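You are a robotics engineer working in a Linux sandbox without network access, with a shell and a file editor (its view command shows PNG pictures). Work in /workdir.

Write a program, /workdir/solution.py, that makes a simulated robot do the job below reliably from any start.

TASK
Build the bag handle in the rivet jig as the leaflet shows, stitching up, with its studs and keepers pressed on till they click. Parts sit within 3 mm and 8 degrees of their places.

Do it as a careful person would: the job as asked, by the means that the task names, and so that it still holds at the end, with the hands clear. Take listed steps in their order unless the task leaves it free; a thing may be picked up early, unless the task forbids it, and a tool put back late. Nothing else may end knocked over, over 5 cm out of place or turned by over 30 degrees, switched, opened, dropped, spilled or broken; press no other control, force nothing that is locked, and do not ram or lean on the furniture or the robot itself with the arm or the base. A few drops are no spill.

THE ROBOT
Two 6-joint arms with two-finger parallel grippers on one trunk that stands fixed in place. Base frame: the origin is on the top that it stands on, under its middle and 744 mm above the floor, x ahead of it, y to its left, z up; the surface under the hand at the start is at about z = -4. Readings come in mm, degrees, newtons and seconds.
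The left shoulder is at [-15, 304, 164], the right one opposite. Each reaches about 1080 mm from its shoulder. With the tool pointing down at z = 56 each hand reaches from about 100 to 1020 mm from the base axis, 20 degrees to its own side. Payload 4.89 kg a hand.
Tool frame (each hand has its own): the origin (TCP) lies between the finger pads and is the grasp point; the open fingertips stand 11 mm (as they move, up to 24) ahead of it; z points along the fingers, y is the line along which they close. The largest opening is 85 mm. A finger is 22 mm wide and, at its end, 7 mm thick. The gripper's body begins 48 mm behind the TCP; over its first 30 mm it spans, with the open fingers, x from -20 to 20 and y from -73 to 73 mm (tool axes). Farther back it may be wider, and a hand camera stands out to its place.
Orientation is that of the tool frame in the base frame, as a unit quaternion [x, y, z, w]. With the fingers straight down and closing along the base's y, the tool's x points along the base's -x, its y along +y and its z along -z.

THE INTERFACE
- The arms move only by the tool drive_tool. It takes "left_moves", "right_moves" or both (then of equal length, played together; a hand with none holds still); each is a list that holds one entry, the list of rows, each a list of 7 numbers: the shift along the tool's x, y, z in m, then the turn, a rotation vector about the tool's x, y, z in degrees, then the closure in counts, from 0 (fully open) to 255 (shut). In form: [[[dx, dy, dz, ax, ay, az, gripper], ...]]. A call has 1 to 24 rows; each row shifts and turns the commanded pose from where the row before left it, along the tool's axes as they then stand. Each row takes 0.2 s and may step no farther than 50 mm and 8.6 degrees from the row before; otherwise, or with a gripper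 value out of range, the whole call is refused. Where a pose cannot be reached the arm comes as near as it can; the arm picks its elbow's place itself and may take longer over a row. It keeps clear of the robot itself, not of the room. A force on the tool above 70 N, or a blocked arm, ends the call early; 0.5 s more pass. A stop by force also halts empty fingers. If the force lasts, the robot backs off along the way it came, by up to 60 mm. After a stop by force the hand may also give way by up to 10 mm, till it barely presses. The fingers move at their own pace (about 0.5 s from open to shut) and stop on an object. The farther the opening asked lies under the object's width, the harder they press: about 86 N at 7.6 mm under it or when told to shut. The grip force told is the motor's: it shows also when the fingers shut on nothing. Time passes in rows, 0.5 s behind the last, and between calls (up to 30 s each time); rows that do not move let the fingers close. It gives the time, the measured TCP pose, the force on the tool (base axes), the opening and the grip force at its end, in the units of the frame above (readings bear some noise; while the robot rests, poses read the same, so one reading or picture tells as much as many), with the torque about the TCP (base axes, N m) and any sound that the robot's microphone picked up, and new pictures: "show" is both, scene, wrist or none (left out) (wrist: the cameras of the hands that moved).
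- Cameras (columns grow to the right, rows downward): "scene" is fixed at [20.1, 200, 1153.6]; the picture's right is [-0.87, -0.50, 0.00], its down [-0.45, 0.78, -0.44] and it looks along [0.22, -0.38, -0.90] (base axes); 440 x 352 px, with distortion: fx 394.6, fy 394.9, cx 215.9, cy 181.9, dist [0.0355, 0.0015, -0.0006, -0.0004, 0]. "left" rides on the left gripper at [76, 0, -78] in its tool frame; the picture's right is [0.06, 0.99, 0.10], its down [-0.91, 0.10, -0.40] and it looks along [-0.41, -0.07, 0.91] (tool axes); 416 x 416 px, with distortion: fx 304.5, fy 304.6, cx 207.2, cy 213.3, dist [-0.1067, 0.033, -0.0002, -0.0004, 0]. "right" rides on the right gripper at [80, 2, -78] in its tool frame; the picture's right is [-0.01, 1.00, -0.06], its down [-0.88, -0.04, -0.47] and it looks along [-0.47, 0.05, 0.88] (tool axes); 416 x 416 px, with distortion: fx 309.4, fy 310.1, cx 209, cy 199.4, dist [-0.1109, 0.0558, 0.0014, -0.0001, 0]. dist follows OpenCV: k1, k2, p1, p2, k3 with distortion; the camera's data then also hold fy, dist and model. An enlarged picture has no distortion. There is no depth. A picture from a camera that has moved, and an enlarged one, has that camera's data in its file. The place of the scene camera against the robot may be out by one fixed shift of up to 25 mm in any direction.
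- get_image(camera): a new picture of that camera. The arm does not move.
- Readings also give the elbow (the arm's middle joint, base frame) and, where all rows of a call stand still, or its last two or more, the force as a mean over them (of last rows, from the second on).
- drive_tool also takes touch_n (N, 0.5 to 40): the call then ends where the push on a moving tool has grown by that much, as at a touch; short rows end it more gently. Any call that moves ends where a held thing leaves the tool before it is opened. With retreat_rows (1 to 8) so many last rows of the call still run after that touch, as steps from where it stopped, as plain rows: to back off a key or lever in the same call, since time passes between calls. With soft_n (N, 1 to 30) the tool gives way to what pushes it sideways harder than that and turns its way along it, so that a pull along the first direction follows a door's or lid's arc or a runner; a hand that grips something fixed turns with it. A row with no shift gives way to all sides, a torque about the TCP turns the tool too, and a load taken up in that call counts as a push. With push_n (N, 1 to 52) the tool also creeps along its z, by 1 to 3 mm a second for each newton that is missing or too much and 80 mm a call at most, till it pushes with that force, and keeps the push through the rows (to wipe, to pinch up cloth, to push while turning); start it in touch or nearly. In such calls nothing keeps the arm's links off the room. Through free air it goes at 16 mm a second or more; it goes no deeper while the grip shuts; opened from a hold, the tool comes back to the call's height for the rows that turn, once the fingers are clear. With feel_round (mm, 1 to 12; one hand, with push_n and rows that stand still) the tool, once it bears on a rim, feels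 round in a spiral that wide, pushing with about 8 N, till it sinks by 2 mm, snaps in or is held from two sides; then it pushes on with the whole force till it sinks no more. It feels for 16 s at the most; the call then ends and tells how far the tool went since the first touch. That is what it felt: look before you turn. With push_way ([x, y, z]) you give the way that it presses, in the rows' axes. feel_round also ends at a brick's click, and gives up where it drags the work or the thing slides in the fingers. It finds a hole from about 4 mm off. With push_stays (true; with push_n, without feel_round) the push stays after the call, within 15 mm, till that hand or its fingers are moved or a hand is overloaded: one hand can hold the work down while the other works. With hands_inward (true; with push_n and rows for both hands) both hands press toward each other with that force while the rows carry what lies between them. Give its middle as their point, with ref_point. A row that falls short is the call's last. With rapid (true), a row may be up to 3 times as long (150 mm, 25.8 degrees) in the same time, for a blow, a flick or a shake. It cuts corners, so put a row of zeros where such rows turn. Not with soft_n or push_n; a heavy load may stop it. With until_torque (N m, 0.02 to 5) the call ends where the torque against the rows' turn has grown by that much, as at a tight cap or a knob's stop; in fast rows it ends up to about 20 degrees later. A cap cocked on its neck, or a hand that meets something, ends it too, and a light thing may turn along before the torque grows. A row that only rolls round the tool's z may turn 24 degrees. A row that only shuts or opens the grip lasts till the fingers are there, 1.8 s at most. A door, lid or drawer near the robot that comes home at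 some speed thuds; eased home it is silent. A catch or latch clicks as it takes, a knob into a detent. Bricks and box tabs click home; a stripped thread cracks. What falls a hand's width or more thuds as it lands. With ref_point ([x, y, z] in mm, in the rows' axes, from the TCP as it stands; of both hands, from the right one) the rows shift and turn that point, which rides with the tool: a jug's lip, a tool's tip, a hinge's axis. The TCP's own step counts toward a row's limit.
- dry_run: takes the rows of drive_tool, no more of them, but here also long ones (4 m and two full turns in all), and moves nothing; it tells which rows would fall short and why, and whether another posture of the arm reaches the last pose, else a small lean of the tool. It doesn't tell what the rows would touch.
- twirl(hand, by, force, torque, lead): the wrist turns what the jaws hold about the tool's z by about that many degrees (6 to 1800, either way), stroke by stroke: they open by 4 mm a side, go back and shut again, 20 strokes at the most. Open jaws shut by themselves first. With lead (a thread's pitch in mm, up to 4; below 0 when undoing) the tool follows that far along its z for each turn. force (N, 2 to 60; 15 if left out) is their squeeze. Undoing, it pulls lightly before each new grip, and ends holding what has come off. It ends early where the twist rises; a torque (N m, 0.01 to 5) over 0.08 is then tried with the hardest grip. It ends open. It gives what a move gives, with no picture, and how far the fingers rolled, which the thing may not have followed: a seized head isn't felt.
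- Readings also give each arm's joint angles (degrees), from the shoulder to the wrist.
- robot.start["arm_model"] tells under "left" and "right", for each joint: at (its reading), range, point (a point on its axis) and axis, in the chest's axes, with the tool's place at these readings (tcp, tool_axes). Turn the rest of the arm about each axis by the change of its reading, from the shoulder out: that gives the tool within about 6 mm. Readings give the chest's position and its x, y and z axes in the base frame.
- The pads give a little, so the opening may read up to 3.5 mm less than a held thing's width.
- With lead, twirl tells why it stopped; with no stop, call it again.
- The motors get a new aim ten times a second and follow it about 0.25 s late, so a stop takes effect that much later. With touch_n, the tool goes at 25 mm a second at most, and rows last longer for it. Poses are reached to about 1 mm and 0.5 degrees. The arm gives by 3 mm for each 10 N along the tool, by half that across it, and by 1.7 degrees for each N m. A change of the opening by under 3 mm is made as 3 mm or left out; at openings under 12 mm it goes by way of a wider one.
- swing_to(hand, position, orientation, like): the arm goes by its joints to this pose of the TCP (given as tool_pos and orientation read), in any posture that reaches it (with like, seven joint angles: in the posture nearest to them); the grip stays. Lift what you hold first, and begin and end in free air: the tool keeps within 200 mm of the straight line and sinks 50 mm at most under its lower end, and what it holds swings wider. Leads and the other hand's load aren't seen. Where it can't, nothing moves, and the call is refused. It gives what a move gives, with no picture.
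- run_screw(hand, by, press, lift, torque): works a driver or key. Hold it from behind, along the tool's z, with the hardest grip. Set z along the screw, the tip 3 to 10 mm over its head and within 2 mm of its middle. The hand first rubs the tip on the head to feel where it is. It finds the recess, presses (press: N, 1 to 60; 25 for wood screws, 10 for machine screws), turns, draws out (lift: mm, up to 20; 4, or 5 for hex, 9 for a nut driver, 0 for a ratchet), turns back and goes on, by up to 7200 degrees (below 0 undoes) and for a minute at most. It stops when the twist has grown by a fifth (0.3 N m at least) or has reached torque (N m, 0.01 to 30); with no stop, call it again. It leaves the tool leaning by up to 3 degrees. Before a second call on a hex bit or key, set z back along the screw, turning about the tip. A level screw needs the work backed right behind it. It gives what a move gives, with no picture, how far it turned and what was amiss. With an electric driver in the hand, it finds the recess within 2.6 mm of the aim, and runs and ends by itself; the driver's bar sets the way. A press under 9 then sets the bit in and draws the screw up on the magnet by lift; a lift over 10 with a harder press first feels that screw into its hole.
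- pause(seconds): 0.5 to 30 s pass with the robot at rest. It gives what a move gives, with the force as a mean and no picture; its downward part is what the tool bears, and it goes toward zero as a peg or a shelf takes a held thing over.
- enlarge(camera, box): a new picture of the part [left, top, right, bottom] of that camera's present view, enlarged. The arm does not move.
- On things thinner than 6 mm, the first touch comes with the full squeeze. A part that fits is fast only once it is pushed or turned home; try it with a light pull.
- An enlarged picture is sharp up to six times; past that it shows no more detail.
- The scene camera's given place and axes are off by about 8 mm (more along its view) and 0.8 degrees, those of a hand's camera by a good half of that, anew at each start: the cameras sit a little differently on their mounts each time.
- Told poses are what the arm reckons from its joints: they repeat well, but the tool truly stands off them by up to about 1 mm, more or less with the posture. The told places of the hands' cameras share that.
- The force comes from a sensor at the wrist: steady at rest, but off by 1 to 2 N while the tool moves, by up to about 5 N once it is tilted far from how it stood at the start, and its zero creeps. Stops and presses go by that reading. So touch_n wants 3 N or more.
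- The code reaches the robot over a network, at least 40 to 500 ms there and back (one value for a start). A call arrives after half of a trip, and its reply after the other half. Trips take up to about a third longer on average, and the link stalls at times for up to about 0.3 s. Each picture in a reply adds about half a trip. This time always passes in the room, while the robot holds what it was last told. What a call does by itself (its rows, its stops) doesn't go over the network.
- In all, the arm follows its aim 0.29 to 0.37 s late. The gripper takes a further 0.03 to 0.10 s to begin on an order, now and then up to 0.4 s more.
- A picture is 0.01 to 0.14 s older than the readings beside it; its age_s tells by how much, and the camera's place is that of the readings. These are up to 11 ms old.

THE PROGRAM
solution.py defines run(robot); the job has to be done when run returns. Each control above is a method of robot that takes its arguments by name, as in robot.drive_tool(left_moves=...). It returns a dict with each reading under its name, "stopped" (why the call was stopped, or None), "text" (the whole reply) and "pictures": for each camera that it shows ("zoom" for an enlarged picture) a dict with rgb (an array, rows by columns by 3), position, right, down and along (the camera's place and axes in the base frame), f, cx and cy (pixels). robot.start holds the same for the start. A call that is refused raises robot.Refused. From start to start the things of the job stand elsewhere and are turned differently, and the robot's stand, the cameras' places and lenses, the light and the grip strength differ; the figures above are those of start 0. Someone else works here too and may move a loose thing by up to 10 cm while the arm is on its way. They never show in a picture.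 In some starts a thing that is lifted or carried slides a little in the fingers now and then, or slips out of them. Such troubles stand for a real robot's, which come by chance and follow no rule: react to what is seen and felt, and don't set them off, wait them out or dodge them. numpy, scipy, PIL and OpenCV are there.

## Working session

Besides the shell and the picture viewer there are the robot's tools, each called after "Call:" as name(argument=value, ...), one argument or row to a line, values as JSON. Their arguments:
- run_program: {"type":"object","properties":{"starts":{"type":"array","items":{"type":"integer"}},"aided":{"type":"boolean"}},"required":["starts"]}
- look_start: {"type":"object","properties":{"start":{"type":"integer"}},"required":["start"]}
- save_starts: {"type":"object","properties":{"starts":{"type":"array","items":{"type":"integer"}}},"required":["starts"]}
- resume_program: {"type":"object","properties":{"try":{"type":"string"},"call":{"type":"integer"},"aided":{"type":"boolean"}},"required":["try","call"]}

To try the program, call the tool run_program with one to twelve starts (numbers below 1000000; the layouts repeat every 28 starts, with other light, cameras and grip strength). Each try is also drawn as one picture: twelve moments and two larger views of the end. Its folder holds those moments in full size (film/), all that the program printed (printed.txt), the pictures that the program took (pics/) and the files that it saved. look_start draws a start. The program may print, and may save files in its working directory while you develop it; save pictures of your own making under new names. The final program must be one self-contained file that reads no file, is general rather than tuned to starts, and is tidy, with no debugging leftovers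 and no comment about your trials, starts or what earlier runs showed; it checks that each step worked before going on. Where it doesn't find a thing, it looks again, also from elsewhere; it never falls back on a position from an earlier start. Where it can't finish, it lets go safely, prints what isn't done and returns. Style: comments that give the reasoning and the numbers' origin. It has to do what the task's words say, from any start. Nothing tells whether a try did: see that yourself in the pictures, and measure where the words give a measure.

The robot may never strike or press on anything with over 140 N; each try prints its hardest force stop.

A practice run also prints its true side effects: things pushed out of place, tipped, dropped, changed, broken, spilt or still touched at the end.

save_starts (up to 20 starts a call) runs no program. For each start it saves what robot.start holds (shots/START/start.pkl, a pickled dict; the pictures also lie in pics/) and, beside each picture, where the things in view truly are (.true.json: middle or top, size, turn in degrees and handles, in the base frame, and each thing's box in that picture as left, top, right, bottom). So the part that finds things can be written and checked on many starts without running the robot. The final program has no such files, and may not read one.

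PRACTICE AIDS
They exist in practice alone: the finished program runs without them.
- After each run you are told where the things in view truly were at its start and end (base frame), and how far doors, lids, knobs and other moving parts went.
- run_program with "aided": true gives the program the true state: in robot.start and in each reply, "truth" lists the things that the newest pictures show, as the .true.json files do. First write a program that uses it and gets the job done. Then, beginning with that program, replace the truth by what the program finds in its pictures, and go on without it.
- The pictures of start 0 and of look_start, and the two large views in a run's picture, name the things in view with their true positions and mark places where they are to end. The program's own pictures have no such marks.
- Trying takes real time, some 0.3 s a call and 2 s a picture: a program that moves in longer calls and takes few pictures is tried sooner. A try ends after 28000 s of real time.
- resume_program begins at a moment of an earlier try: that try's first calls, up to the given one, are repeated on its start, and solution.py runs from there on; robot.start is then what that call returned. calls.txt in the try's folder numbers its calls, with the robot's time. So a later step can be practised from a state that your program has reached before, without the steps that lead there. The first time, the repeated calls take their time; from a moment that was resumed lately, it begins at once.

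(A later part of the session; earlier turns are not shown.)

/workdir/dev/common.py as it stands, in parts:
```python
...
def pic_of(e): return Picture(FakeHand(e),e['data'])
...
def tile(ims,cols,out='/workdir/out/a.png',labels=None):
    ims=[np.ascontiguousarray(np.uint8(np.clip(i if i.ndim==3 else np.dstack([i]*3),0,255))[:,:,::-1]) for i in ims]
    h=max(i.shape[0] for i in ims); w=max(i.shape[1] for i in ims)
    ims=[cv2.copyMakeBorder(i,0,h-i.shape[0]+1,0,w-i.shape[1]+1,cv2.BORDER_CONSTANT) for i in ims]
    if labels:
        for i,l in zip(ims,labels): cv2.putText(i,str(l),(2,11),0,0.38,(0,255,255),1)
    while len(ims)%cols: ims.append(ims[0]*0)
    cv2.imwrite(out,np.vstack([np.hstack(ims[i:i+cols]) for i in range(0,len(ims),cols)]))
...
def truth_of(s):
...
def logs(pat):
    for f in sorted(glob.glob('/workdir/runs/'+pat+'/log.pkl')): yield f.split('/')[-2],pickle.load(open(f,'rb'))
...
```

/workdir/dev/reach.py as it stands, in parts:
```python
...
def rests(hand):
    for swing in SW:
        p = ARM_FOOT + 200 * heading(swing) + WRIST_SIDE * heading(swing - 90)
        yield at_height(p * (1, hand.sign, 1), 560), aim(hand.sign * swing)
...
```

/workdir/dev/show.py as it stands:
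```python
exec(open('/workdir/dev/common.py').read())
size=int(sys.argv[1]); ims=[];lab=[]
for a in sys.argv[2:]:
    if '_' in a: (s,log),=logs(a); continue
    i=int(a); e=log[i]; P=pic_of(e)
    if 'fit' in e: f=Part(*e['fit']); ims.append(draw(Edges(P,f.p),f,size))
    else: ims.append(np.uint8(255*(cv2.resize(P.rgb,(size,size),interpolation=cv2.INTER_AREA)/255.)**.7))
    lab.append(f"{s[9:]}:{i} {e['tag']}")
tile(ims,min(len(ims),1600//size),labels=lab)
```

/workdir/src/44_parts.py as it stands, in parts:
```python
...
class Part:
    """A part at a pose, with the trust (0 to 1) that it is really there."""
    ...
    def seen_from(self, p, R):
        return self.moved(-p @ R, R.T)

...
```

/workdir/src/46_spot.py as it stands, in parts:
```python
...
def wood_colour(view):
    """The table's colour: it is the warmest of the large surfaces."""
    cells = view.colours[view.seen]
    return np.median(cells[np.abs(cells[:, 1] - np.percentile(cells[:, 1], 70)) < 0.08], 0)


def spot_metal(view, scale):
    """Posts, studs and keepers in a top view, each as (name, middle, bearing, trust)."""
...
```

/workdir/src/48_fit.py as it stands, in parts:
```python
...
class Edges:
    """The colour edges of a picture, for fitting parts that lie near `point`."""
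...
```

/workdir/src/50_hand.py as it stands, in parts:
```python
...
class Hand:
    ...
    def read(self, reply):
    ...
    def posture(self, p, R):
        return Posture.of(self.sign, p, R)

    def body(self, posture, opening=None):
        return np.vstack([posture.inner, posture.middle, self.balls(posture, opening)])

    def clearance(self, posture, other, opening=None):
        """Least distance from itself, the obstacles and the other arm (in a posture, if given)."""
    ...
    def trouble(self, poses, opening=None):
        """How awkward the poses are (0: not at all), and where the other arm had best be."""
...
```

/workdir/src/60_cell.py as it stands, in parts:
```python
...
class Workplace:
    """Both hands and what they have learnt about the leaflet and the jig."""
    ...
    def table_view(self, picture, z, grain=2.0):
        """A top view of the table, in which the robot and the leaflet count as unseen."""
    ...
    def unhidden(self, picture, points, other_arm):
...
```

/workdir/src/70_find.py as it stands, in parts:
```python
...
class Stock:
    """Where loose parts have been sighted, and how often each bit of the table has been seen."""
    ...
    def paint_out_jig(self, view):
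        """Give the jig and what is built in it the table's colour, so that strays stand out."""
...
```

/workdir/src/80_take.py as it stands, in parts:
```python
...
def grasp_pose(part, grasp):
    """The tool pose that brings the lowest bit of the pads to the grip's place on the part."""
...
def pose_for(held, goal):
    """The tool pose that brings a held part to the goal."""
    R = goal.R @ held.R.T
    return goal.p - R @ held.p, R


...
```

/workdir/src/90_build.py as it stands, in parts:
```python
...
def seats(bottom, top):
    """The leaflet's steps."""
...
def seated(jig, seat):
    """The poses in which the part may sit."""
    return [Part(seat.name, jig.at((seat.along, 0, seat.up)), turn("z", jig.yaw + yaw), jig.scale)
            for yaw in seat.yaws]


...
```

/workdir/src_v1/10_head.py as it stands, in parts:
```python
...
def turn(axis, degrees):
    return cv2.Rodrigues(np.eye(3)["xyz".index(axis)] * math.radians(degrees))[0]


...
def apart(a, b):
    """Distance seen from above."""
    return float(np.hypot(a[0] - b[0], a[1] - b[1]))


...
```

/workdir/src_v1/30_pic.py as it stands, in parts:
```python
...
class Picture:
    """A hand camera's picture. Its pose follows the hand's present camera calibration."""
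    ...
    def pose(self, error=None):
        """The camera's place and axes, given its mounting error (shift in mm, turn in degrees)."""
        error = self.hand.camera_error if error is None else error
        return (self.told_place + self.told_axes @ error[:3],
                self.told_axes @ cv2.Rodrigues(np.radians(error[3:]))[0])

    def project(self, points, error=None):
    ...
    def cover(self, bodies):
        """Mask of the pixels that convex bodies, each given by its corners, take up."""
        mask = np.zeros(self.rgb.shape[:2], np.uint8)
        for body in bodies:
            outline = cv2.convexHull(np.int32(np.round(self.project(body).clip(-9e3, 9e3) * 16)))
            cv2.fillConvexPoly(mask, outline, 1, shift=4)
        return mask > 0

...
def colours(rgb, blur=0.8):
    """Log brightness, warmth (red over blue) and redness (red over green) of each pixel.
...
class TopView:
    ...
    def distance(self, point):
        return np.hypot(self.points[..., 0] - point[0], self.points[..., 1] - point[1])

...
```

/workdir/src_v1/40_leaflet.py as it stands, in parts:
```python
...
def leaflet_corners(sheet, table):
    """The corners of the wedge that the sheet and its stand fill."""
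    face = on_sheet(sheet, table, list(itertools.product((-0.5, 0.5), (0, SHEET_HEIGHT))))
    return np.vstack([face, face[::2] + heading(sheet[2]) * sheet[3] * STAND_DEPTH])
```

View /workdir/runs/021_start6/film.png

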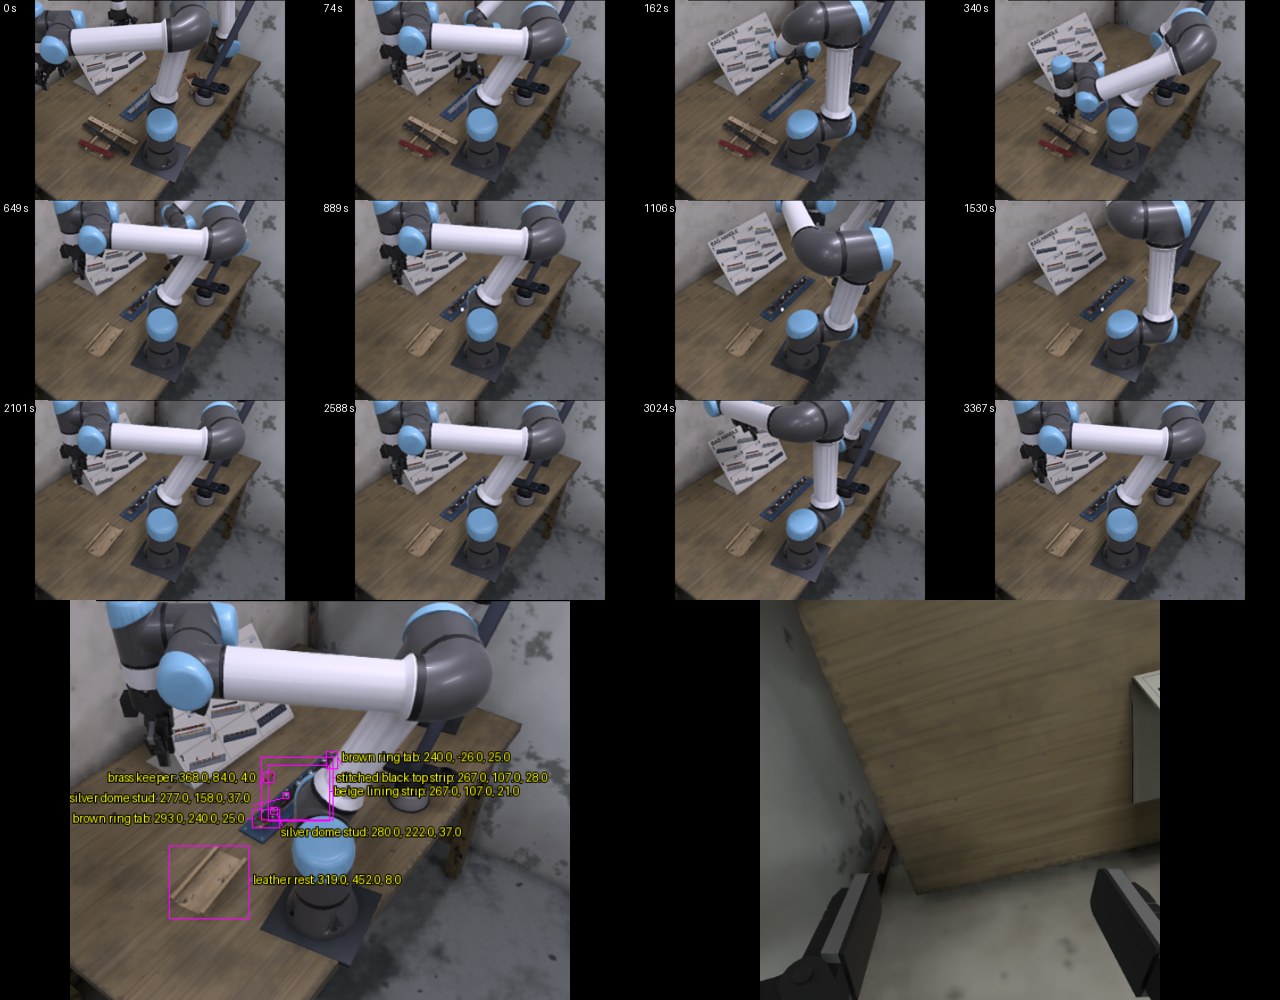

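```bash
cd /workdir && python3 dev/show.py 400 021_start6 87 84 021_start27 85 021_start11 63 && grep -v "no way\|^view" runs/021_start6/notes.txt | grep -B3 -A8 "MISHAP" | tail -48 | cut -c1-180
```

```text
MISHAP the stud did not click on [289.3 218.7 106.8] 678.9
hover stud 0.6 [386.37 -44.61  -0.05] right 0 15 0 (320, 0) t 688.1
inspect 86 stud [395.37 -51.03  -0.05] [ 9.   -6.43  0.  ] yaw 0.0 slant 0.0 trust 0.0 0.0
hover stud 0.6 [289.48 219.22  30.34] right 0 15 0 (80, 8) t 693.0
inspect 87 stud [311.43 230.79   7.13] [ 21.95  11.57 -23.21] yaw 167.0 slant 90.38 trust 0.28 0.53
hover stud 0.32 [173.49 457.14  -0.05] left 0 15 0 (60, 32) t 735.7
inspect 92 stud [168.02 449.41  12.44] [-5.47 -7.73 12.49] yaw 157.58 slant 90.22 trust 0.14 0.55
hover stud 0.55 [168.02 449.41  12.44] left 6 12.5 0 (270, 32) t 737.6
inspect 93 stud [159.38 427.41   7.15] [ -8.64 -22.    -5.29] yaw 161.96 slant 89.47 trust 0.33 0.55
--
inspect 200 stud [249.22 222.23  13.39] [-0.8  -1.61  0.03] yaw 19.82 slant 88.75 trust 0.65 0.65
   >> 1728.5 stopped in row 3 (right hand): touch
  bumped [-0.15  0.36 16.37] [-1.4  2.9  0.6]
MISHAP something lies in the way of the stud [251.3 219.9  46.5] 1728.5
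hover stud 0.6 [249.22 222.23   7.19] right 6 12.5 0 (90, 16) t 1759.2
inspect 202 stud [253.82 222.86  13.52] [4.61 0.63 6.34] yaw -62.88 slant 88.7 trust 0.56 0.73
hover stud 0.73 [253.82 222.86  13.52] left 4 15 0 (0, -8) t 1773.0
inspect 203 stud [255.78 219.5   12.76] [ 1.96 -3.35 -0.76] yaw -66.4 slant 90.54 trust 0.49 0.68
hover stud 0.68 [255.78 219.5   12.76] left 4 15 0 (180, 0) t 1778.5
inspect 204 stud [257.54 220.05  12.75] [ 1.75  0.55 -0.02] yaw -12.46 slant 90.54 trust 0.74 0.74
  grip [0.09 0.3  1.23] w 0.63 30.3 [-0.4  1.   3.4] [-3.92 -0.29 17.87]
   >> 1794.8 stopped in row 22 (left hand): touch
--
   >> 1923.6 left hand out of reach, approached as far as the arm can: row 8 (row 8: the arm would meet the robot's body; short by 4.0 mm and 2.0 degrees)
   >> 1924.5 left hand out of reach, approached as far as the arm can: row 1 (row 1: the arm would meet the robot's body; short by 3.0 mm and 0.0 degrees)
  grip [ 8.81 14.78 12.57] w -4.07 0.0 [-2.1  0.1 -0.3] [-1.76  0.49 45.7 ]
MISHAP the fingers did not close on the stud as planned [195.3 143.   35.6] 1925.6
hover stud 0.98 [179.32 114.02  -0.05] left 0 15 0 (100, 0) t 1940.7
inspect 214 stud [178.87 115.48  -0.05] [-0.45  1.46 -0.01] yaw -0.0 slant 0.0 trust 0.45 0.45
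hover stud 0.4 [177.36 112.34  -0.05] left 0 15 0 (200, 0) t 1963.4
inspect 217 stud [177.74 114.78  -0.09] [ 0.39  2.44 -0.04] yaw 0.0 slant 0.0 trust 0.62 0.62
  grip [-0.44  0.02  1.01] w 0.63 35.0 [0.5 0.4 0.9] [-0.29  0.27 25.19]
held 218 [-2.5  -0.15 25.25] [-2.21 -0.15  0.06] [0.  0.2 0. ] trust 0.24 0.41 w 15.1
held 219 [-1.6   0.17 25.22] [-1.31  0.17  0.03] [0.   0.47 0.  ] trust 0.26 0.57 w 15.1
   >> 1978.4 stopped in row 6 (left hand): touch
--
  press 36 [ 2.17 -0.85  2.43] [-2.3 -0.5 35.7]
  press 52 [ 2.67 -1.15  2.23] [-2.9  0.1 52.6]
  press 52 [ 2.67 -1.15  1.93] [-2.9 -0.2 52.6]
MISHAP the stud did not click on [289.3 221.   95. ] 2037.5
hover stud 0.6 [290.03 220.55  30.14] right 0 15 0 (300, 16) t 2060.7
inspect 222 stud [282.32 222.42  37.71] [-7.71  1.87  7.56] yaw 70.5 slant 89.79 trust 0.45 0.78
hover stud 0.78 [282.32 222.42  37.71] left 4 15 0 (0, -52) t 2074.9
inspect 223 stud [278.52 217.48  37.36] [-3.8  -4.94 -0.35] yaw -141.61 slant 88.7 trust 0.53 0.76
hover stud 0.76 [278.52 217.48  37.36] left 4 15 0 (0, -52) t 2084.5
inspect 224 stud [275.12 215.86  28.88] [-3.4  -1.61 -8.48] yaw -20.14 slant 90.88 trust 0.44 0.76
hover stud 0.34 [291.83 439.63  -0.05] left 0 15 0 (120, -8) t 2113.6
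inspect 228 stud [272.21 444.94  12.66] [-19.62   5.31  12.71] yaw 132.28 slant 88.68 trust 0.22 0.36
```

View /workdir/out/a.png

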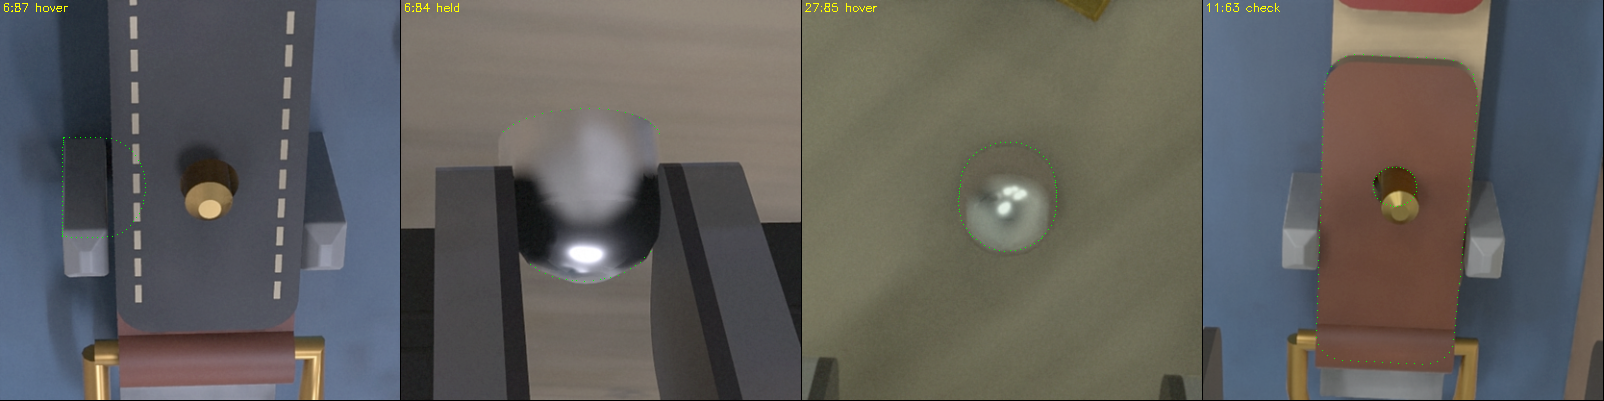

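```bash
cd /workdir && cat > dev/fake.py <<'EOF'
exec(open('/workdir/dev/common.py').read())
class FakeRobot:
    def __init__(s,k): s.start=pickle.load(open(f'/workdir/shots/{k}/start.pkl','rb'))
def world(k,jig):
    place=Workplace(FakeRobot(k))
    for h in place.hands:
        h.jig=Jig(jig); r=h.rests[0]; h.p,h.R,h.now=r.p,r.R,r
    place.table,place.scale=h.jig.table,h.jig.scale
    return place
EOF
cat > /tmp/a.py <<'EOF'
exec(open('/workdir/dev/fake.py').read())
for t in truth_of(11):
    if 'tab' in t['name']: print({k:v for k,v in t.items() if k!='box'})
place=world(11,[272.48,-64.14,20.15,86.41,1.05])
(s,log),=logs('021_start11')
e=log[60]; f=Part(*e['fit']); print(f.p,f.yaw)
part=Part('tab',np.array([183.95,-396.68,14.18]),turn('z',f.yaw),1.05)
for hand in place.hands:
  for yaw in (0,180):
    for tilt in range(-40,41,8):
        g=Grasp(hand,KINDS['tab'].lies[0][0],yaw,tilt); p,R=grasp_pose(part,g)
        P=hand.posture(p,R)
        c,rest=hand.trouble([(p,R),(p-55*R[:,2],R)],38)
        goals=[min(hand.trouble([pose_for(part.seen_from(p,R),goal)])[0] for goal in seated(hand.jig,s)) for s in seats('black','beige')[7:9]]
        print(hand.name,yaw,tilt,P.numbers.round(),P.valid,round(hand.clearance(P,None,38),0),round(max(gap(hand.body(P,38),r.body) for r in hand.other.rests)),np.round([c,*goals]))
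d=[]
for k in range(28):
    for t in truth_of(k):
        if any(w in t['name'] for w in('stud','post','keeper','tab')) and 'rest' not in t['name']:
            c=np.array(t['centre']); d.append((min(apart(c,ARM_FOOT),apart(c,ARM_FOOT*(1,-1,1))),apart(c,(0,0)),c[0],k,t['name'],c[:2]))
for i in range(3): print([(round(x[i]),x[3],x[4][-6:],x[5]) for x in sorted(d,key=lambda x:x[i])[:7]])
EOF
python3 /tmp/a.py
```

```text
{'name': 'brown ring tab', 'centre': [187.0, -417.0, 16.0], 'size': [88.0, 38.0, 11.0], 'yaw': -92.0, 'tilt': 0, 'foot_top_z': [10.0, 21.0]}
{'name': 'brown ring tab', 'centre': [249.0, -433.0, 16.0], 'size': [88.0, 38.0, 11.0], 'yaw': -94.0, 'tilt': 0, 'foot_top_z': [10.0, 21.0]}
[ 250.17 -412.08   13.65] -94.07774504452388
left 0 -40 [-76. 970. 223. -39. 102. -14.] False -inf -3 [inf 13.  4.]
left 0 -32 [-75. 940. 243. -31. 100. -16.] False -inf -4 [inf 13.  5.]
left 0 -24 [-74. 908. 259. -23.  98. -18.] False -inf -3 [inf  2.  5.]
left 0 -16 [-74. 875. 270. -15.  96. -20.] True 25.0 -1 [inf  1.  5.]
left 0 -8 [-73. 841. 277.  -7.  93. -21.] True 38.0 2 [inf  1.  5.]
left 0 0 [-72. 807. 278.   0.  90. -22.] True 51.0 6 [inf  1.  5.]
left 0 8 [-71. 772. 277.   7.  87. -23.] True 63.0 10 [75.  2.  5.]
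left 0 16 [-70. 738. 270.  15.  83. -23.] True 73.0 15 [65.  2.  6.]
left 0 24 [-69. 706. 259.  22.  80. -23.] True 81.0 20 [55.  2.  6.]
left 0 32 [-68. 674. 243.  29.  76. -23.] True 86.0 21 [54.  2.  6.]
left 0 40 [-66. 644. 223.  37.  73. -22.] True 90.0 21 [52.  2.  6.]
left 180 -40 [-66. 644. 223.  37.  73. 158.] True 90.0 21 [66.  6.  1.]
left 180 -32 [-68. 674. 243.  29.  76. 157.] True 86.0 21 [67.  6.  2.]
left 180 -24 [-69. 706. 259.  22.  80. 157.] True 81.0 20 [67.  6.  2.]
left 180 -16 [-70. 738. 270.  15.  83. 157.] True 73.0 15 [77.  6.  2.]
left 180 -8 [-71. 772. 277.   7.  87. 157.] True 63.0 10 [87.  6.  2.]
left 180 0 [-72. 807. 278.   0.  90. 158.] True 51.0 6 [inf  6.  2.]
left 180 8 [-73. 841. 277.  -7.  93. 159.] True 38.0 2 [inf  6.  2.]
left 180 16 [-74. 875. 270. -15.  96. 160.] True 25.0 -1 [inf  6.  3.]
left 180 24 [-74. 908. 259. -23.  98. 162.] False -inf -3 [inf 10.  3.]
left 180 32 [-75. 940. 243. -31. 100. 164.] False -inf -4 [inf 23.  3.]
left 180 40 [-76. 970. 223. -39. 102. 166.] False -inf -3 [inf 27.  3.]
right 0 -40 [100. 111. 223. -40.  94.  -4.] False -inf 468 [inf inf  1.]
right 0 -32 [102.  76. 243. -32.  94.  -7.] False -inf 367 [inf inf  1.]
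right 0 -24 [109.  28. 259. -23.  96. -14.] False -inf 363 [inf inf  1.]
right 0 -16 [107.   0. 270. -16.  94. -13.] False -inf 349 [inf  4.  1.]
right 0 -8 [ 91.   0. 277.  -8.  90.   3.] False -inf 304 [inf  5.  1.]
right 0 0 [ 76.   0. 278.   0.  90.  18.] False -inf 286 [inf  5.  2.]
right 0 8 [ 41.  51. 277.   5.  96.  52.] False -inf 385 [inf  5.  2.]
right 0 16 [ 17.  95. 270.   4. 106.  77.] False -inf 560 [inf  5.  2.]
right 0 24 [  0. 132. 259.  -2. 114.  94.] False -inf 562 [inf  6.  2.]
right 0 32 [-12. 166. 243. -10. 121. 109.] False -inf 566 [inf  6.  2.]
right 0 40 [-21. 198. 223. -20. 126. 122.] False -inf 555 [inf  6.  2.]
right 180 -40 [-21. 198. 223. -20. 126. -58.] False -inf 555 [inf  1.  6.]
right 180 -32 [-12. 166. 243. -10. 121. -71.] False -inf 566 [inf  2.  6.]
right 180 -24 [  0. 132. 259.  -2. 114. -86.] False -inf 562 [inf  2.  6.]
right 180 -16 [  17.   95.  270.    4.  106. -103.] False -inf 560 [inf  2.  6.]
right 180 -8 [  41.   51.  277.    5.   96. -128.] False -inf 385 [inf  2.  6.]
right 180 0 [  76.    0.  278.    0.   90. -162.] False -inf 286 [inf  3.  6.]
right 180 8 [  91.    0.  277.   -8.   90. -177.] False -inf 304 [inf  3.  6.]
right 180 16 [107.   0. 270. -16.  94. 167.] False -inf 349 [inf  3.  6.]
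right 180 24 [109.  28. 259. -23.  96. 166.] False -inf 363 [inf inf  8.]
right 180 32 [102.  76. 243. -32.  94. 173.] False -inf 367 [inf inf 11.]
right 180 40 [100. 111. 223. -40.  94. 176.] False -inf 468 [inf inf 15.]
[(106, 26, 'e stud', array([  82., -316.])), (116, 26, 'keeper', array([ 158., -358.])), (119, 16, 't post', array([ 156., -349.])), (126, 7, 'keeper', array([ 151., -333.])), (127, 11, 'ng tab', array([ 187., -417.])), (132, 8, 'e stud', array([ 185., -378.])), (137, 17, 't post', array([ 175., -346.]))]
[(75, 6, 'e stud', array([ 74., -12.])), (111, 4, 'e stud', array([106., -33.])), (122, 25, 'e stud', array([117., -36.])), (128, 4, 'keeper', array([128.,   0.])), (132, 6, 'ng tab', array([  52., -121.])), (135, 27, 'ng tab', array([  26., -132.])), (139, 23, 'e stud', array([121., -68.]))]
[(26, 27, 'ng tab', array([  26., -132.])), (28, 26, 't post', array([  28., -154.])), (31, 23, 't post', array([  31., -181.])), (35, 6, 't post', array([  35., -199.])), (49, 15, 'e stud', array([  49., -179.])), (49, 26, 'keeper', array([  49., -212.])), (52, 6, 'ng tab', array([  52., -121.]))]
```

```bash
cd /workdir && grep -n -B8 "no grasp tab" runs/021_start11/notes.txt | head -12| cut -c1-150; cat > /tmp/a.py <<'EOF'
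exec(open('/workdir/dev/fake.py').read())
place=world(11,[272.48,-64.14,20.15,86.41,1.05])
(s,log),=logs('021_start11')
part=Part('tab',np.array([187,-396.68,14.18]),turn('z',-92),1.05)
hand=place.left
for tilt in (0,16,32):
        g=Grasp(hand,KINDS['tab'].lies[0][0],0,tilt); p,R=grasp_pose(part,g)
        for q in (p,p-55*R[:,2]):
            P=hand.posture(q,R)
            print(tilt,[(int(r.numbers[0]),round(gap(hand.body(P,38),r.body))) for r in hand.other.rests])
for i,e in enumerate(log):
    if e['tag']=='survey' and i<40:
        P=pic_of(e); print(i,P.project(part.p))
EOF
python3 /tmp/a.py
```

```text
81-  no way left [ 182.82 -361.86   88.26] dry run
82-  no way left [ 182.54 -353.07   84.47] dry run
83-  no way left [ 183.1  -370.51   90.56] dry run
84-  no way left [ 182.23 -343.6    79.28] dry run
85-  no way left [ 182.82 -361.86   88.26] dry run
86-  no way left [ 182.54 -353.07   84.47] dry run
87-  no way left [ 183.1  -370.51   90.56] dry run
88-  no way left [ 182.23 -343.6    79.28] dry run
89:no grasp tab [ 183.95 -396.68   14.18]
0 [(25, -11), (0, 7), (60, -73), (-60, 7), (100, -74), (-100, 7), (140, 7), (-140, 7)]
0 [(25, -18), (0, 3), (60, -72), (-60, 8), (100, -71), (-100, 8), (140, -5), (-140, 8)]
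16 [(25, -13), (0, 16), (60, -87), (-60, 16), (100, -23), (-100, 16), (140, 16), (-140, 16)]
16 [(25, -29), (0, 5), (60, -87), (-60, 26), (100, -23), (-100, 26), (140, 26), (-140, 26)]
32 [(25, -32), (0, 23), (60, -66), (-60, 23), (100, 4), (-100, 23), (140, 23), (-140, 23)]
32 [(25, -33), (0, 9), (60, -66), (-60, 47), (100, 27), (-100, 47), (140, 47), (-140, 47)]
23 [424.68 -77.16]
24 [238.05 115.03]
25 [-105.99  376.76]
26 [655.66 373.93]
27 [347.74 293.86]
28 [558.09 483.33]
29 [-358.07 -617.93]
30 [104.56 118.29]
31 [ 394.23 -122.53]
```

```bash
cd /workdir && cat > dev/tilted.py <<'EOF'
import glob,re,sys
for f in sorted(glob.glob('/workdir/runs/'+sys.argv[1]+'/notes.txt')):
    cur=None
    for l in open(f):
        m=re.match(r'hover (\w+) .* \((-?\d+), (-?\d+)(, -?\d+)?\) t',l)
        if m:
            if cur and len(cur)>1: print(f.split('/')[-2],' | '.join(cur))
            cur=[f'{m[1]} {m[3]} {m[4] or ""}'] if abs(int(m[3]))>=16 else None
        elif cur and re.match(r'PLACE|  felt|MISHAP|set down|check',l): cur.append(re.sub(r'\s+',' ',l.split(']')[0])[:44])
    if cur and len(cur)>1: print(f.split('/')[-2],' | '.join(cur))
EOF
python3 dev/tilted.py '02[01]_*'
cat > /tmp/a.py <<'EOF'
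exec(open('/workdir/dev/common.py').read())
rows=[]
for s,log in logs('02[01]_*'):
    for i,e in enumerate(log):
        if e['tag']=='hover' and 'fit' in e and e['fit'][0] in('stud',):
            P=pic_of(e); f=Part(*e['fit']); E=Edges(P,f.p)
            c=colours(P.rgb,E.blur)
            ins=P.cover([f.at(b) for b in f.kind.bodies]); ar=ndimage.binary_dilation(ins,iterations=int(4*E.per_mm))&~ins
            if ins.sum()<10: continue
            lum=P.rgb.astype(float).mean(2); lum=cv2.GaussianBlur(lum,(0,0),E.blur)
            th=ndimage.white_tophat(c[...,0],int(5*E.per_mm))
            k=int(s.split('start')[1]); true=any('stud' in t['name'] and apart(t['centre'],f.p)<5 for t in truth_of(k))
            rows.append((true,round(f.trust,2),round(float(th[ins].max()),2),round(float(c[...,0][ins].max()-np.median(c[...,0][ar])),2),int(lum[ins].max()),f.lie,s[9:],i))
T=[r for r in rows if r[0]]; F=[r for r in rows if not r[0]]
print(len(T),len(F))
for j in (1,2,3,4): print(j,'true',sorted(r[j] for r in T)[:12])
print(sorted([r[1:] for r in F if r[1]>0.45],key=lambda r:-r[0]))
EOF
python3 /tmp/a.py | sed 's/np.float64//g'
```

```text
020_start4 post -16  | PLACE post [-0.39 0.01 -0.52 |  felt [-0.69 -2.89 -1.02 | check 41 post [0.08 0.25 0.08
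020_start4 keeper -24  | PLACE keeper [-0.22 0.6 3.19
020_start8 stud 16  | PLACE stud [ 0.84 -0.06 2.14
020_start8 keeper -52  | set down keeper [344.54 -40.78 -0.34
020_start8 keeper -52  | set down keeper [350.75 -46.81 -5.5 
021_start10 post -52  | MISHAP something lies in the way of the post
021_start12 post -52  | MISHAP the fingers did not close on the post
021_start12 post -52  | MISHAP the post is not in the fingers [ 387.
021_start12 post -40  | MISHAP something lies in the way of the post
021_start12 post -52  | MISHAP the fingers did not close on the post
021_start12 post -52  | MISHAP the fingers did not close on the post
021_start12 post -52  | MISHAP the post is not in the fingers [ 382.
021_start13 post 24  | MISHAP the fingers did not close on the post
021_start13 keeper -52  | set down keeper [165.19 35.91 6.06
021_start16 post -16  | PLACE post [0.35 0.11 0.07 |  felt [-0.25 -0.89 0.07 | check 44 post [-0.31 0.48 -0.16
021_start16 post 16  | PLACE post [0.05 0.28 0.13 |  felt [ 0.15 -0.02 0.03 | check 52 post [ 0.27 -0.52 -0.17
021_start16 keeper -16  | PLACE keeper [-0.5 0.33 2.78
021_start2 stud 16  | PLACE stud [-0.25 -0.04 2.65
021_start26 post 16  | PLACE post [-0.17 -0.12 -0.67 |  felt [ 0.23 -1.12 -0.17 | check 43 post [-0. -0.28 -0.21
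021_start26 post -16  | PLACE post [-0.31 0.6 0.1  |  felt [-1.11 -1.5 -0.1  | check 47 post [-0.59 0.28 -0.09
021_start26 post 24  | MISHAP the fingers did not close on the post
021_start26 post 24  | MISHAP the fingers did not close on the post
021_start26 post 24  | MISHAP the fingers did not close on the post
021_start26 post 24  | MISHAP the fingers did not close on the post
021_start26 post 32  | MISHAP the fingers did not close on the post
021_start26 post 32  | MISHAP the fingers did not close on the post
021_start3 post -52  | set down post [ 412.77 -140.63 0.74
021_start6 stud 32  | PLACE stud [-0.11 -0.11 6.64 |  felt [-8.41 -1.91 3.54 | MISHAP the stud did not click on [289.3 218.
021_start6 stud -52  | set down stud [189.49 129.63 5.11
021_start6 stud -52  | set down stud [189.85 127.49 5.9 
021_start6 stud -52  | set down stud [197.97 124.67 5.78
021_start6 stud -52  | MISHAP the fingers did not close on the stud
49 108
1 true [(0.21), (0.68), (0.69), (0.71), (0.71), (0.72), (0.72), (0.73), (0.74), (0.74), (0.74), (0.76)]
2 true [0.26, 0.92, 0.93, 0.95, 0.96, 0.97, 0.99, 1.0, 1.01, 1.02, 1.03, 1.03]
3 true [0.1, 1.04, 1.04, 1.08, 1.08, 1.09, 1.09, 1.14, 1.16, 1.18, 1.19, 1.19]
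4 true [49, 218, 223, 224, 231, 231, 234, 235, 238, 239, 239, 240]
[((0.99), 1.23, 1.64, 241, 0, '6', 78), ((0.96), 1.05, 1.4, 251, 0, '5', 80), ((0.92), 1.18, 1.04, 142, 90, '6', 208), ((0.91), 1.19, 1.57, 243, 0, '3', 110), ((0.83), 1.2, 1.25, 246, 0, '13', 87), ((0.82), 1.12, 1.21, 251, 0, '2', 84), ((0.81), 1.1, 1.13, 236, 0, '10', 116), ((0.81), 1.17, 1.16, 243, 0, '13', 88), ((0.81), 1.81, 1.23, 154, 90, '6', 266), ((0.78), 1.39, 1.1, 193, 90, '6', 222), ((0.77), 1.42, 1.87, 243, 0, '6', 267), ((0.76), 1.6, 1.29, 251, 90, '6', 207), ((0.76), 1.32, 1.79, 254, 90, '6', 223), ((0.76), 1.4, 1.63, 248, 90, '6', 224), ((0.74), 1.01, 1.19, 239, 90, '10', 115), ((0.74), 1.62, 1.61, 209, 90, '6', 204), ((0.73), 1.38, 1.64, 254, 90, '6', 202), ((0.73), 1.18, 1.28, 191, 90, '6', 206), ((0.72), 1.0, 1.13, 241, 0, '10', 117), ((0.72), 0.91, 1.06, 111, 90, '6', 205), ((0.72), 1.38, 1.23, 186, 90, '6', 211), ((0.71), 1.29, 1.18, 133, 90, '6', 199), ((0.71), 1.25, 1.2, 252, 90, '6', 209), ((0.7), 1.19, 0.29, 156, 90, '27', 149), ((0.68), 1.76, 1.56, 254, 90, '6', 203), ((0.67), 1.27, 1.21, 209, 90, '6', 145), ((0.67), 0.41, 0.65, 73, 90, '6', 170), ((0.67), 0.83, 0.8, 140, 90, '6', 178), ((0.67), 1.87, 1.91, 248, 90, '6', 198), ((0.65), 1.05, 1.23, 247, 0, '10', 109), ((0.65), 1.05, 1.08, 112, 90, '6', 200), ((0.64), 1.07, 1.17, 252, 90, '6', 210), ((0.63), 0.79, 0.55, 125, 90, '6', 144), ((0.62), 1.31, 0.79, 129, 90, '6', 186), ((0.62), 1.61, 1.48, 248, 0, '6', 217), ((0.6), 1.54, 1.51, 219, 90, '27', 150), ((0.59), 0.58, 0.39, 103, 90, '6', 185), ((0.59), 1.23, 0.4, 51, 90, '6', 265), ((0.58), 1.35, 1.03, 208, 90, '6', 143), ((0.56), 1.61, 0.84, 118, 90, '27', 148), ((0.56), 0.94, 0.67, 134, 90, '6', 184), ((0.56), 1.33, 1.16, 248, 90, '6', 212), ((0.55), 0.3, 0.84, 52, 90, '6',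 92), ((0.55), 0.29, 0.57, 50, 90, '6', 93), ((0.54), 1.07, 1.24, 221, 0, '27', 85), ((0.54), 1.08, 1.25, 221, 0, '27', 88), ((0.54), 0.07, 0.6, 136, 90, '27', 122), ((0.54), 0.83, 0.71, 131, 90, '27', 127), ((0.53), 1.17, 1.25, 220, 90, '27', 118), ((0.53), 0.02, 0.01, 78, 90, '27', 163), ((0.53), 1.03, 1.02, 128, 90, '6', 87), ((0.53), 0.82, 0.79, 99, 90, '6', 160), ((0.53), 0.6, 0.46, 60, 90, '6', 171), ((0.51), 0.79, 0.39, 46, 90, '6', 294), ((0.5), 0.67, 0.15, 62, 90, '6', 105), ((0.47), 0.65, 0.61, 117, 90, '6', 151)]
```

```bash
cd /workdir && python3 dev/show.py 260 021_start6 198 199 200 202 203 204 205 206 207 208 209 210 211 212 214 217 222 224; grep -v "no way\|^view" runs/021_start6/notes.txt | awk '/inspect 204/{f=1} /inspect 214/{f=0} f' | cut -c1-150
```

```text
inspect 204 stud [257.54 220.05  12.75] [ 1.75  0.55 -0.02] yaw -12.46 slant 90.54 trust 0.74 0.74
  grip [0.09 0.3  1.23] w 0.63 30.3 [-0.4  1.   3.4] [-3.92 -0.29 17.87]
   >> 1794.8 stopped in row 22 (left hand): touch
set down stud [195.43 124.77   4.83] 90.35 tilt 0 180 1794.8
hover stud 0.6 [195.43 124.77   7.19] right 4 15 0 (0, -52) t 1814.4
inspect 205 stud [193.62 125.01   7.15] [-1.81  0.24 -0.04] yaw -11.95 slant 90.0 trust 0.72 0.72
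  grip [-0.87  0.02 -0.43] w -0.17 30.6 [-2.   4.1  0.6] [-1.12 -0.71 24.63]
   >> 1835.3 stopped in row 21 (right hand): touch
set down stud [189.49 129.63   5.11] 2.12 tilt 36 198 1835.3
hover stud 0.6 [189.42 129.84  -0.05] right 0 15 0 (0, 0) t 1840.1
inspect 206 stud [188.39 132.66   7.27] [-1.04  2.82  7.32] yaw 173.02 slant 89.77 trust 0.49 0.73
hover stud 0.73 [188.39 132.66   7.27] left 4 15 0 (0, -52) t 1853.1
inspect 207 stud [189.04 133.53   7.27] [ 0.65  0.87 -0.  ] yaw 4.81 slant 89.77 trust 0.76 0.76
  grip [-0.34 -0.01 -0.58] w -0.17 22.3 [ 1.   3.3 -1.7] [-1.16  0.36 23.8 ]
   >> 1872.0 stopped in row 21 (left hand): touch
set down stud [189.85 127.49   5.9 ] 2.18 tilt 36 216 1872.0
hover stud 0.6 [190.06 127.42  -0.05] left 0 15 0 (20, 0) t 1877.3
inspect 208 stud [203.67 126.72   7.29] [13.61 -0.69  7.34] yaw -171.36 slant 88.26 trust 0.55 0.92
hover stud 0.92 [203.67 126.72   7.29] left 4 15 0 (0, -52) t 1885.7
inspect 209 stud [204.56 126.01   7.36] [ 0.88 -0.71  0.07] yaw -3.48 slant 88.26 trust 0.71 0.71
  grip [ 0.01  0.13 -0.34] w -0.17 30.9 [0.7 1.1 1. ] [-1.36  0.07 23.94]
   >> 1904.3 stopped in row 21 (left hand): touch
set down stud [197.97 124.67   5.78] 2.13 tilt 36 234 1904.3
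hover stud 0.6 [197.78 124.57  -0.05] left 0 15 0 (340, 0) t 1909.8
inspect 210 stud [179.2  117.31   6.85] [-18.57  -7.26   6.89] yaw 102.84 slant 91.38 trust 0.1 0.64
hover stud 0.64 [179.2  117.31   6.85] left 4 15 0 (0, 0) t 1915.4
inspect 211 stud [174.45 111.17   6.86] [-4.75 -6.15  0.01] yaw 104.93 slant 91.3 trust 0.39 0.72
hover stud 0.72 [174.45 111.17   6.86] left 4 15 0 (0, -52) t 1920.6
inspect 212 stud [178.84 111.45   6.87] [4.39 0.29 0.01] yaw 17.71 slant 91.3 trust 0.56 0.56
   >> 1923.6 left hand out of reach, approached as far as the arm can: row 8 (row 8: the arm would meet the robot's body; short by 4.0 mm and 2.0 degr
   >> 1924.5 left hand out of reach, approached as far as the arm can: row 1 (row 1: the arm would meet the robot's body; short by 3.0 mm and 0.0 degr
  grip [ 8.81 14.78 12.57] w -4.07 0.0 [-2.1  0.1 -0.3] [-1.76  0.49 45.7 ]
MISHAP the fingers did not close on the stud as planned [195.3 143.   35.6] 1925.6
hover stud 0.98 [179.32 114.02  -0.05] left 0 15 0 (100, 0) t 1940.7
```

View /workdir/out/a.png

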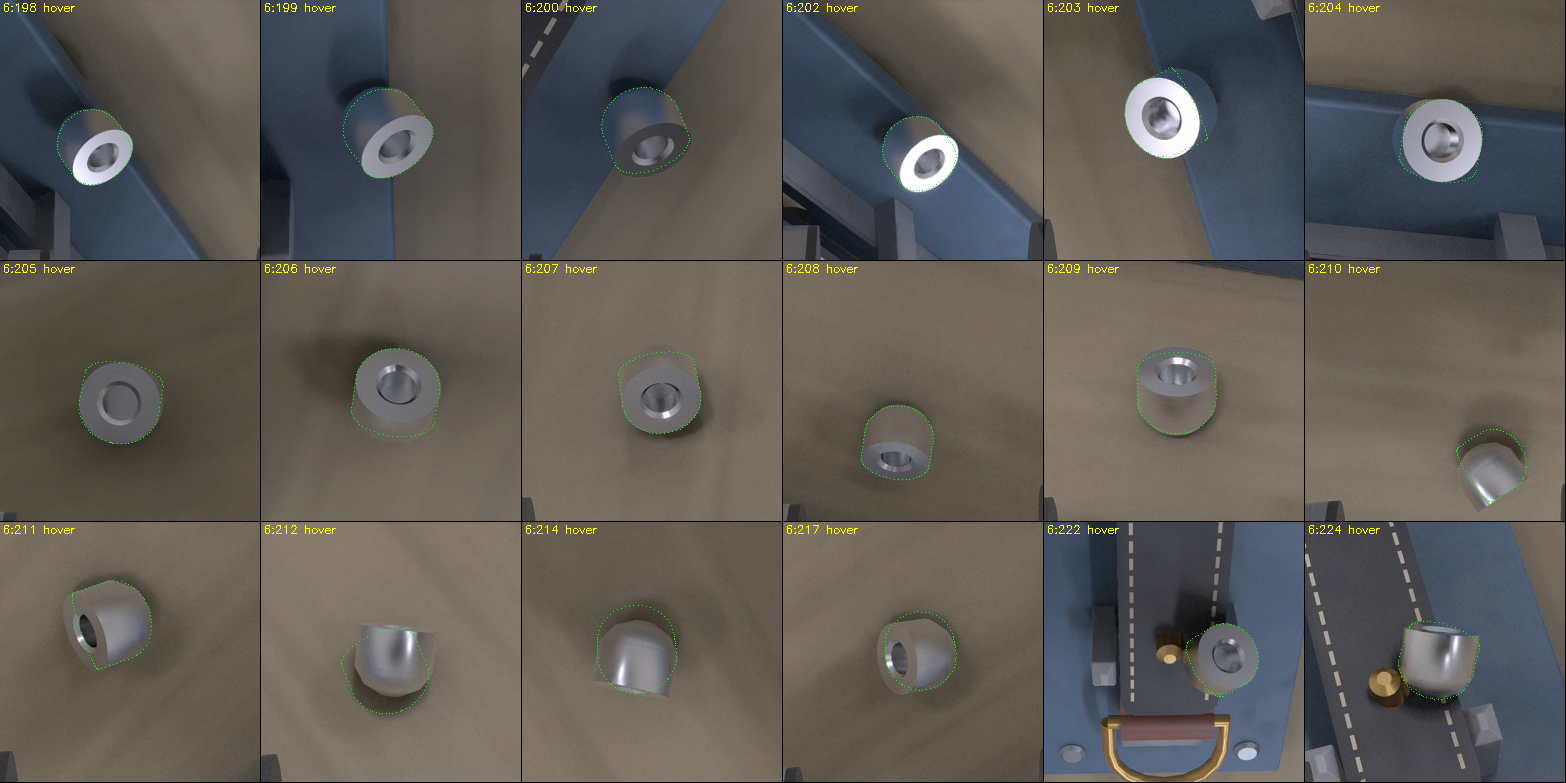

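```bash
cd /workdir && grep -v "^view" runs/021_start26/notes.txt | awk '/hover post.*, 24\)/{f=1} f' | cut -c1-190 | head -44; grep -c "" runs/021_start26/calls.txt; grep -h "rests" runs/021_start26/notes.txt
```

```text
hover post 0.9 [ 39.36 -67.46   5.6 ] right 10 19.5 0 (90, 24) t 358.3
inspect 52 post [ 39.56 -67.72   5.53] [ 0.2  -0.26 -0.07] yaw -0.14 slant 103.8 trust 0.77 0.77
  grip [-0.24  0.57  0.74] w -3.98 2.7 [1.1 0.  5.5] [ 5.21  9.94 20.47]
MISHAP the fingers did not close on the post as planned [ 49.8 -65.6  26.4] 363.9
hover post 0.66 [ 47.76 -58.13  -0.93] right 0 5.8 4 (180, -32) t 377.5
inspect 54 post [ 42.   -64.38   5.71] [-5.77 -6.25  6.64] yaw -93.48 slant 105.21 trust 0.22 0.91
  no way right [ 94.64 -17.83  55.38] dry run
  no way left [ 94.64 -17.83  55.98] dry run
hover post 0.91 [ 42.   -64.38   5.71] right 10 19.5 0 (90, 24) t 387.9
inspect 55 post [ 43.35 -65.58   5.65] [ 1.35 -1.2  -0.06] yaw 1.26 slant 105.21 trust 0.79 0.79
   >> 393.5 stopped in row 1 (right hand): the held thing left the tool
  grip [ 0.5  -0.14  0.86] w -5.88 0.2 [ 1.6 -1.7  4.2] [ 4.42  9.88 21.49]
MISHAP the fingers did not close on the post as planned [ 54.2 -61.9  26.8] 393.5
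hover post 0.77 [ 51.83 -54.03  -0.93] right 0 5.8 4 (340, 24) t 403.3
inspect 57 post [ 47.79 -60.5    5.49] [-4.04 -6.48  6.42] yaw -92.98 slant 104.18 trust 0.4 0.85
  no way right [90.98 -6.22 56.38] dry run
  no way left [90.98 -6.22 56.98] dry run
hover post 0.85 [ 47.79 -60.5    5.49] right 10 19.5 0 (90, 24) t 418.6
inspect 58 post [ 48.18 -60.3    5.45] [ 0.39  0.21 -0.04] yaw 0.05 slant 104.17 trust 0.85 0.85
   >> 424.6 stopped in row 1 (right hand): the held thing left the tool
  grip [1.21 0.6  1.25] w -4.28 0.0 [ 1.9 -0.5  3.3] [ 4.54 10.99 21.54]
MISHAP the fingers did not close on the post as planned [ 58.8 -54.6  26.9] 424.6
hover post 0.7 [ 55.34 -42.1   -0.93] right 0 5.8 4 (0, 24) t 432.8
inspect 60 post [ 50.48 -49.49   5.69] [-4.87 -7.39  6.61] yaw -91.67 slant 103.76 trust 0.34 0.87
  no way right [96.15  2.24 56.79] dry run
  no way left [96.15  2.24 57.39] dry run
hover post 0.87 [ 50.48 -49.49   5.69] right 10 19.5 0 (90, 24) t 448.2
inspect 61 post [ 50.6  -49.75   5.68] [ 0.13 -0.26 -0.01] yaw 0.01 slant 103.76 trust 0.8 0.8
   >> 453.6 stopped in row 1 (right hand): the force on the tool passed its limit at 70 N (the readings are from after the stop)
  grip [ 0.03 -0.35  0.43] w -3.98 0.2 [ 1.6 -0.1  4.8] [ 4.35  9.61 20.37]
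MISHAP the fingers did not close on the post as planned [ 60.2 -45.6  26.1] 453.6
hover post 0.61 [ 57.49 -39.67  -0.93] left 0 5.8 4 (220, -24) t 470.8
inspect 63 post [ 52.43 -46.03   6.23] [-5.06 -6.35  7.16] yaw -74.5 slant 105.22 trust 0.38 0.91
  no way left [92.4  11.77 55.96] dry run
  no way right [92.4  11.77 55.36] dry run
hover post 0.91 [ 52.43 -46.03   6.23] right 10 19.5 0 (90, 32) t 485.4
inspect 64 post [ 54.09 -47.24   6.15] [ 1.67 -1.21 -0.09] yaw 2.89 slant 105.22 trust 0.88 0.88
  grip [-0.47  0.36  0.36] w -4.68 0.1 [ 1.4 -0.1  2.7] [ 5.93  9.92 20.04]
MISHAP the fingers did not close on the post as planned [ 64.3 -41.5  26.1] 490.9
hover post 0.6 [  28.08 -154.3    -0.93] right 0 5.8 4 (300, 0) t 500.4
inspect 66 post [  28.81 -162.75   -0.93] [ 0.73 -8.45 -0.  ] yaw -0.0 slant 0.0 trust 0.02 0.02
  no way right [90.55 11.54 56.55] dry run
hover post 0.6 [ 54.07 -47.28   5.83] right 10 19.5 0 (90, 32) t 503.5
inspect 67 post [ 55.72 -43.76   5.75] [ 1.66  3.52 -0.08] yaw 9.47 slant 104.0 trust 0.85 0.85
328
rests [25, 0, 60, -60, 100, -100, 140, -140]
rests [25, 0, 60, -60, 100, -100, 140, -140]
```

```bash
cd /workdir && cat > /tmp/a.py <<'EOF'
exec(open('/workdir/dev/fake.py').read())
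(s,log),=logs('021_start6')
place=world(6,log[85]['jig']); place.leaflet=leaflet_corners([560,0,0,420],place.table)
stock=Stock(place); stock.upset=True
tgt=np.array([255,221,12.]); ims=[];lab=[]
for i,e in enumerate(log[:199]):
    if i>=85 and e['tag']=='survey':
        h=place.left if e['hand']=='left' else place.right
        h.p,h.R,h.opening,h.camera_error=e['p'],e['R'],e['opening'],e['error']; h.jig=Jig(e['jig'])
        P=Picture(h,e['data']); h.other.now=h.other.rests[0]
        if not place.unhidden(P,tgt[None],h.other.now)[0]: continue
        stock.built={j:Part(*b) for j,b in enumerate(e['built'])}
        view=place.table_view(P,place.table+7,1.5); raw=view.lay(P.rgb); stock.paint_out_jig(view)
        f=[(n,m.round(),round(t,2)) for n,m,y,t in spot_metal(view,place.scale) if apart(m,tgt)<20 and n=='stud']
        print(i,P.pose()[0].round(),f)
        c=np.unravel_index(view.distance(tgt).argmin(),view.seen.shape); w=(slice(max(c[0]-32,0),c[0]+32),slice(max(c[1]-32,0),c[1]+32))
        if len(ims)<16:
            ims+=[cv2.resize(255*(raw[w]/255.)**.7,None,fx=3,fy=3),cv2.resize(128+300*(view.colours-wood_colour(view))[w][...,1],None,fx=3,fy=3)]; lab+=[i,'']
tile(ims,8,labels=lab)
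EOF
python3 /tmp/a.py | sed 's/np.float..//g;s/array//g' | head -30
```

```text
114 [580. 300. 351.] [('stud', ([248., 215.,   7.]), (0.23))]
116 [451. 244. 407.] [('stud', ([244., 220.,   7.]), (0.01)), ('stud', ([244., 219.,   7.]), (0.23))]
120 [145. -17. 392.] [('stud', ([247., 217.,   7.]), (0.07)), ('stud', ([250., 224.,   7.]), (0.19))]
121 [442. 186. 351.] [('stud', ([241., 219.,   7.]), (0.25))]
129 [ 432. -298.  320.] []
130 [180. -17. 399.] [('stud', ([248., 222.,   7.]), (0.04)), ('stud', ([253., 227.,   7.]), (0.1))]
154 [538. 237. 407.] [('stud', ([247., 210.,   7.]), (0.1)), ('stud', ([247., 220.,   7.]), (0.19))]
196 [466.   6. 412.] [('stud', ([252., 220.,   7.]), (0.19))]
```

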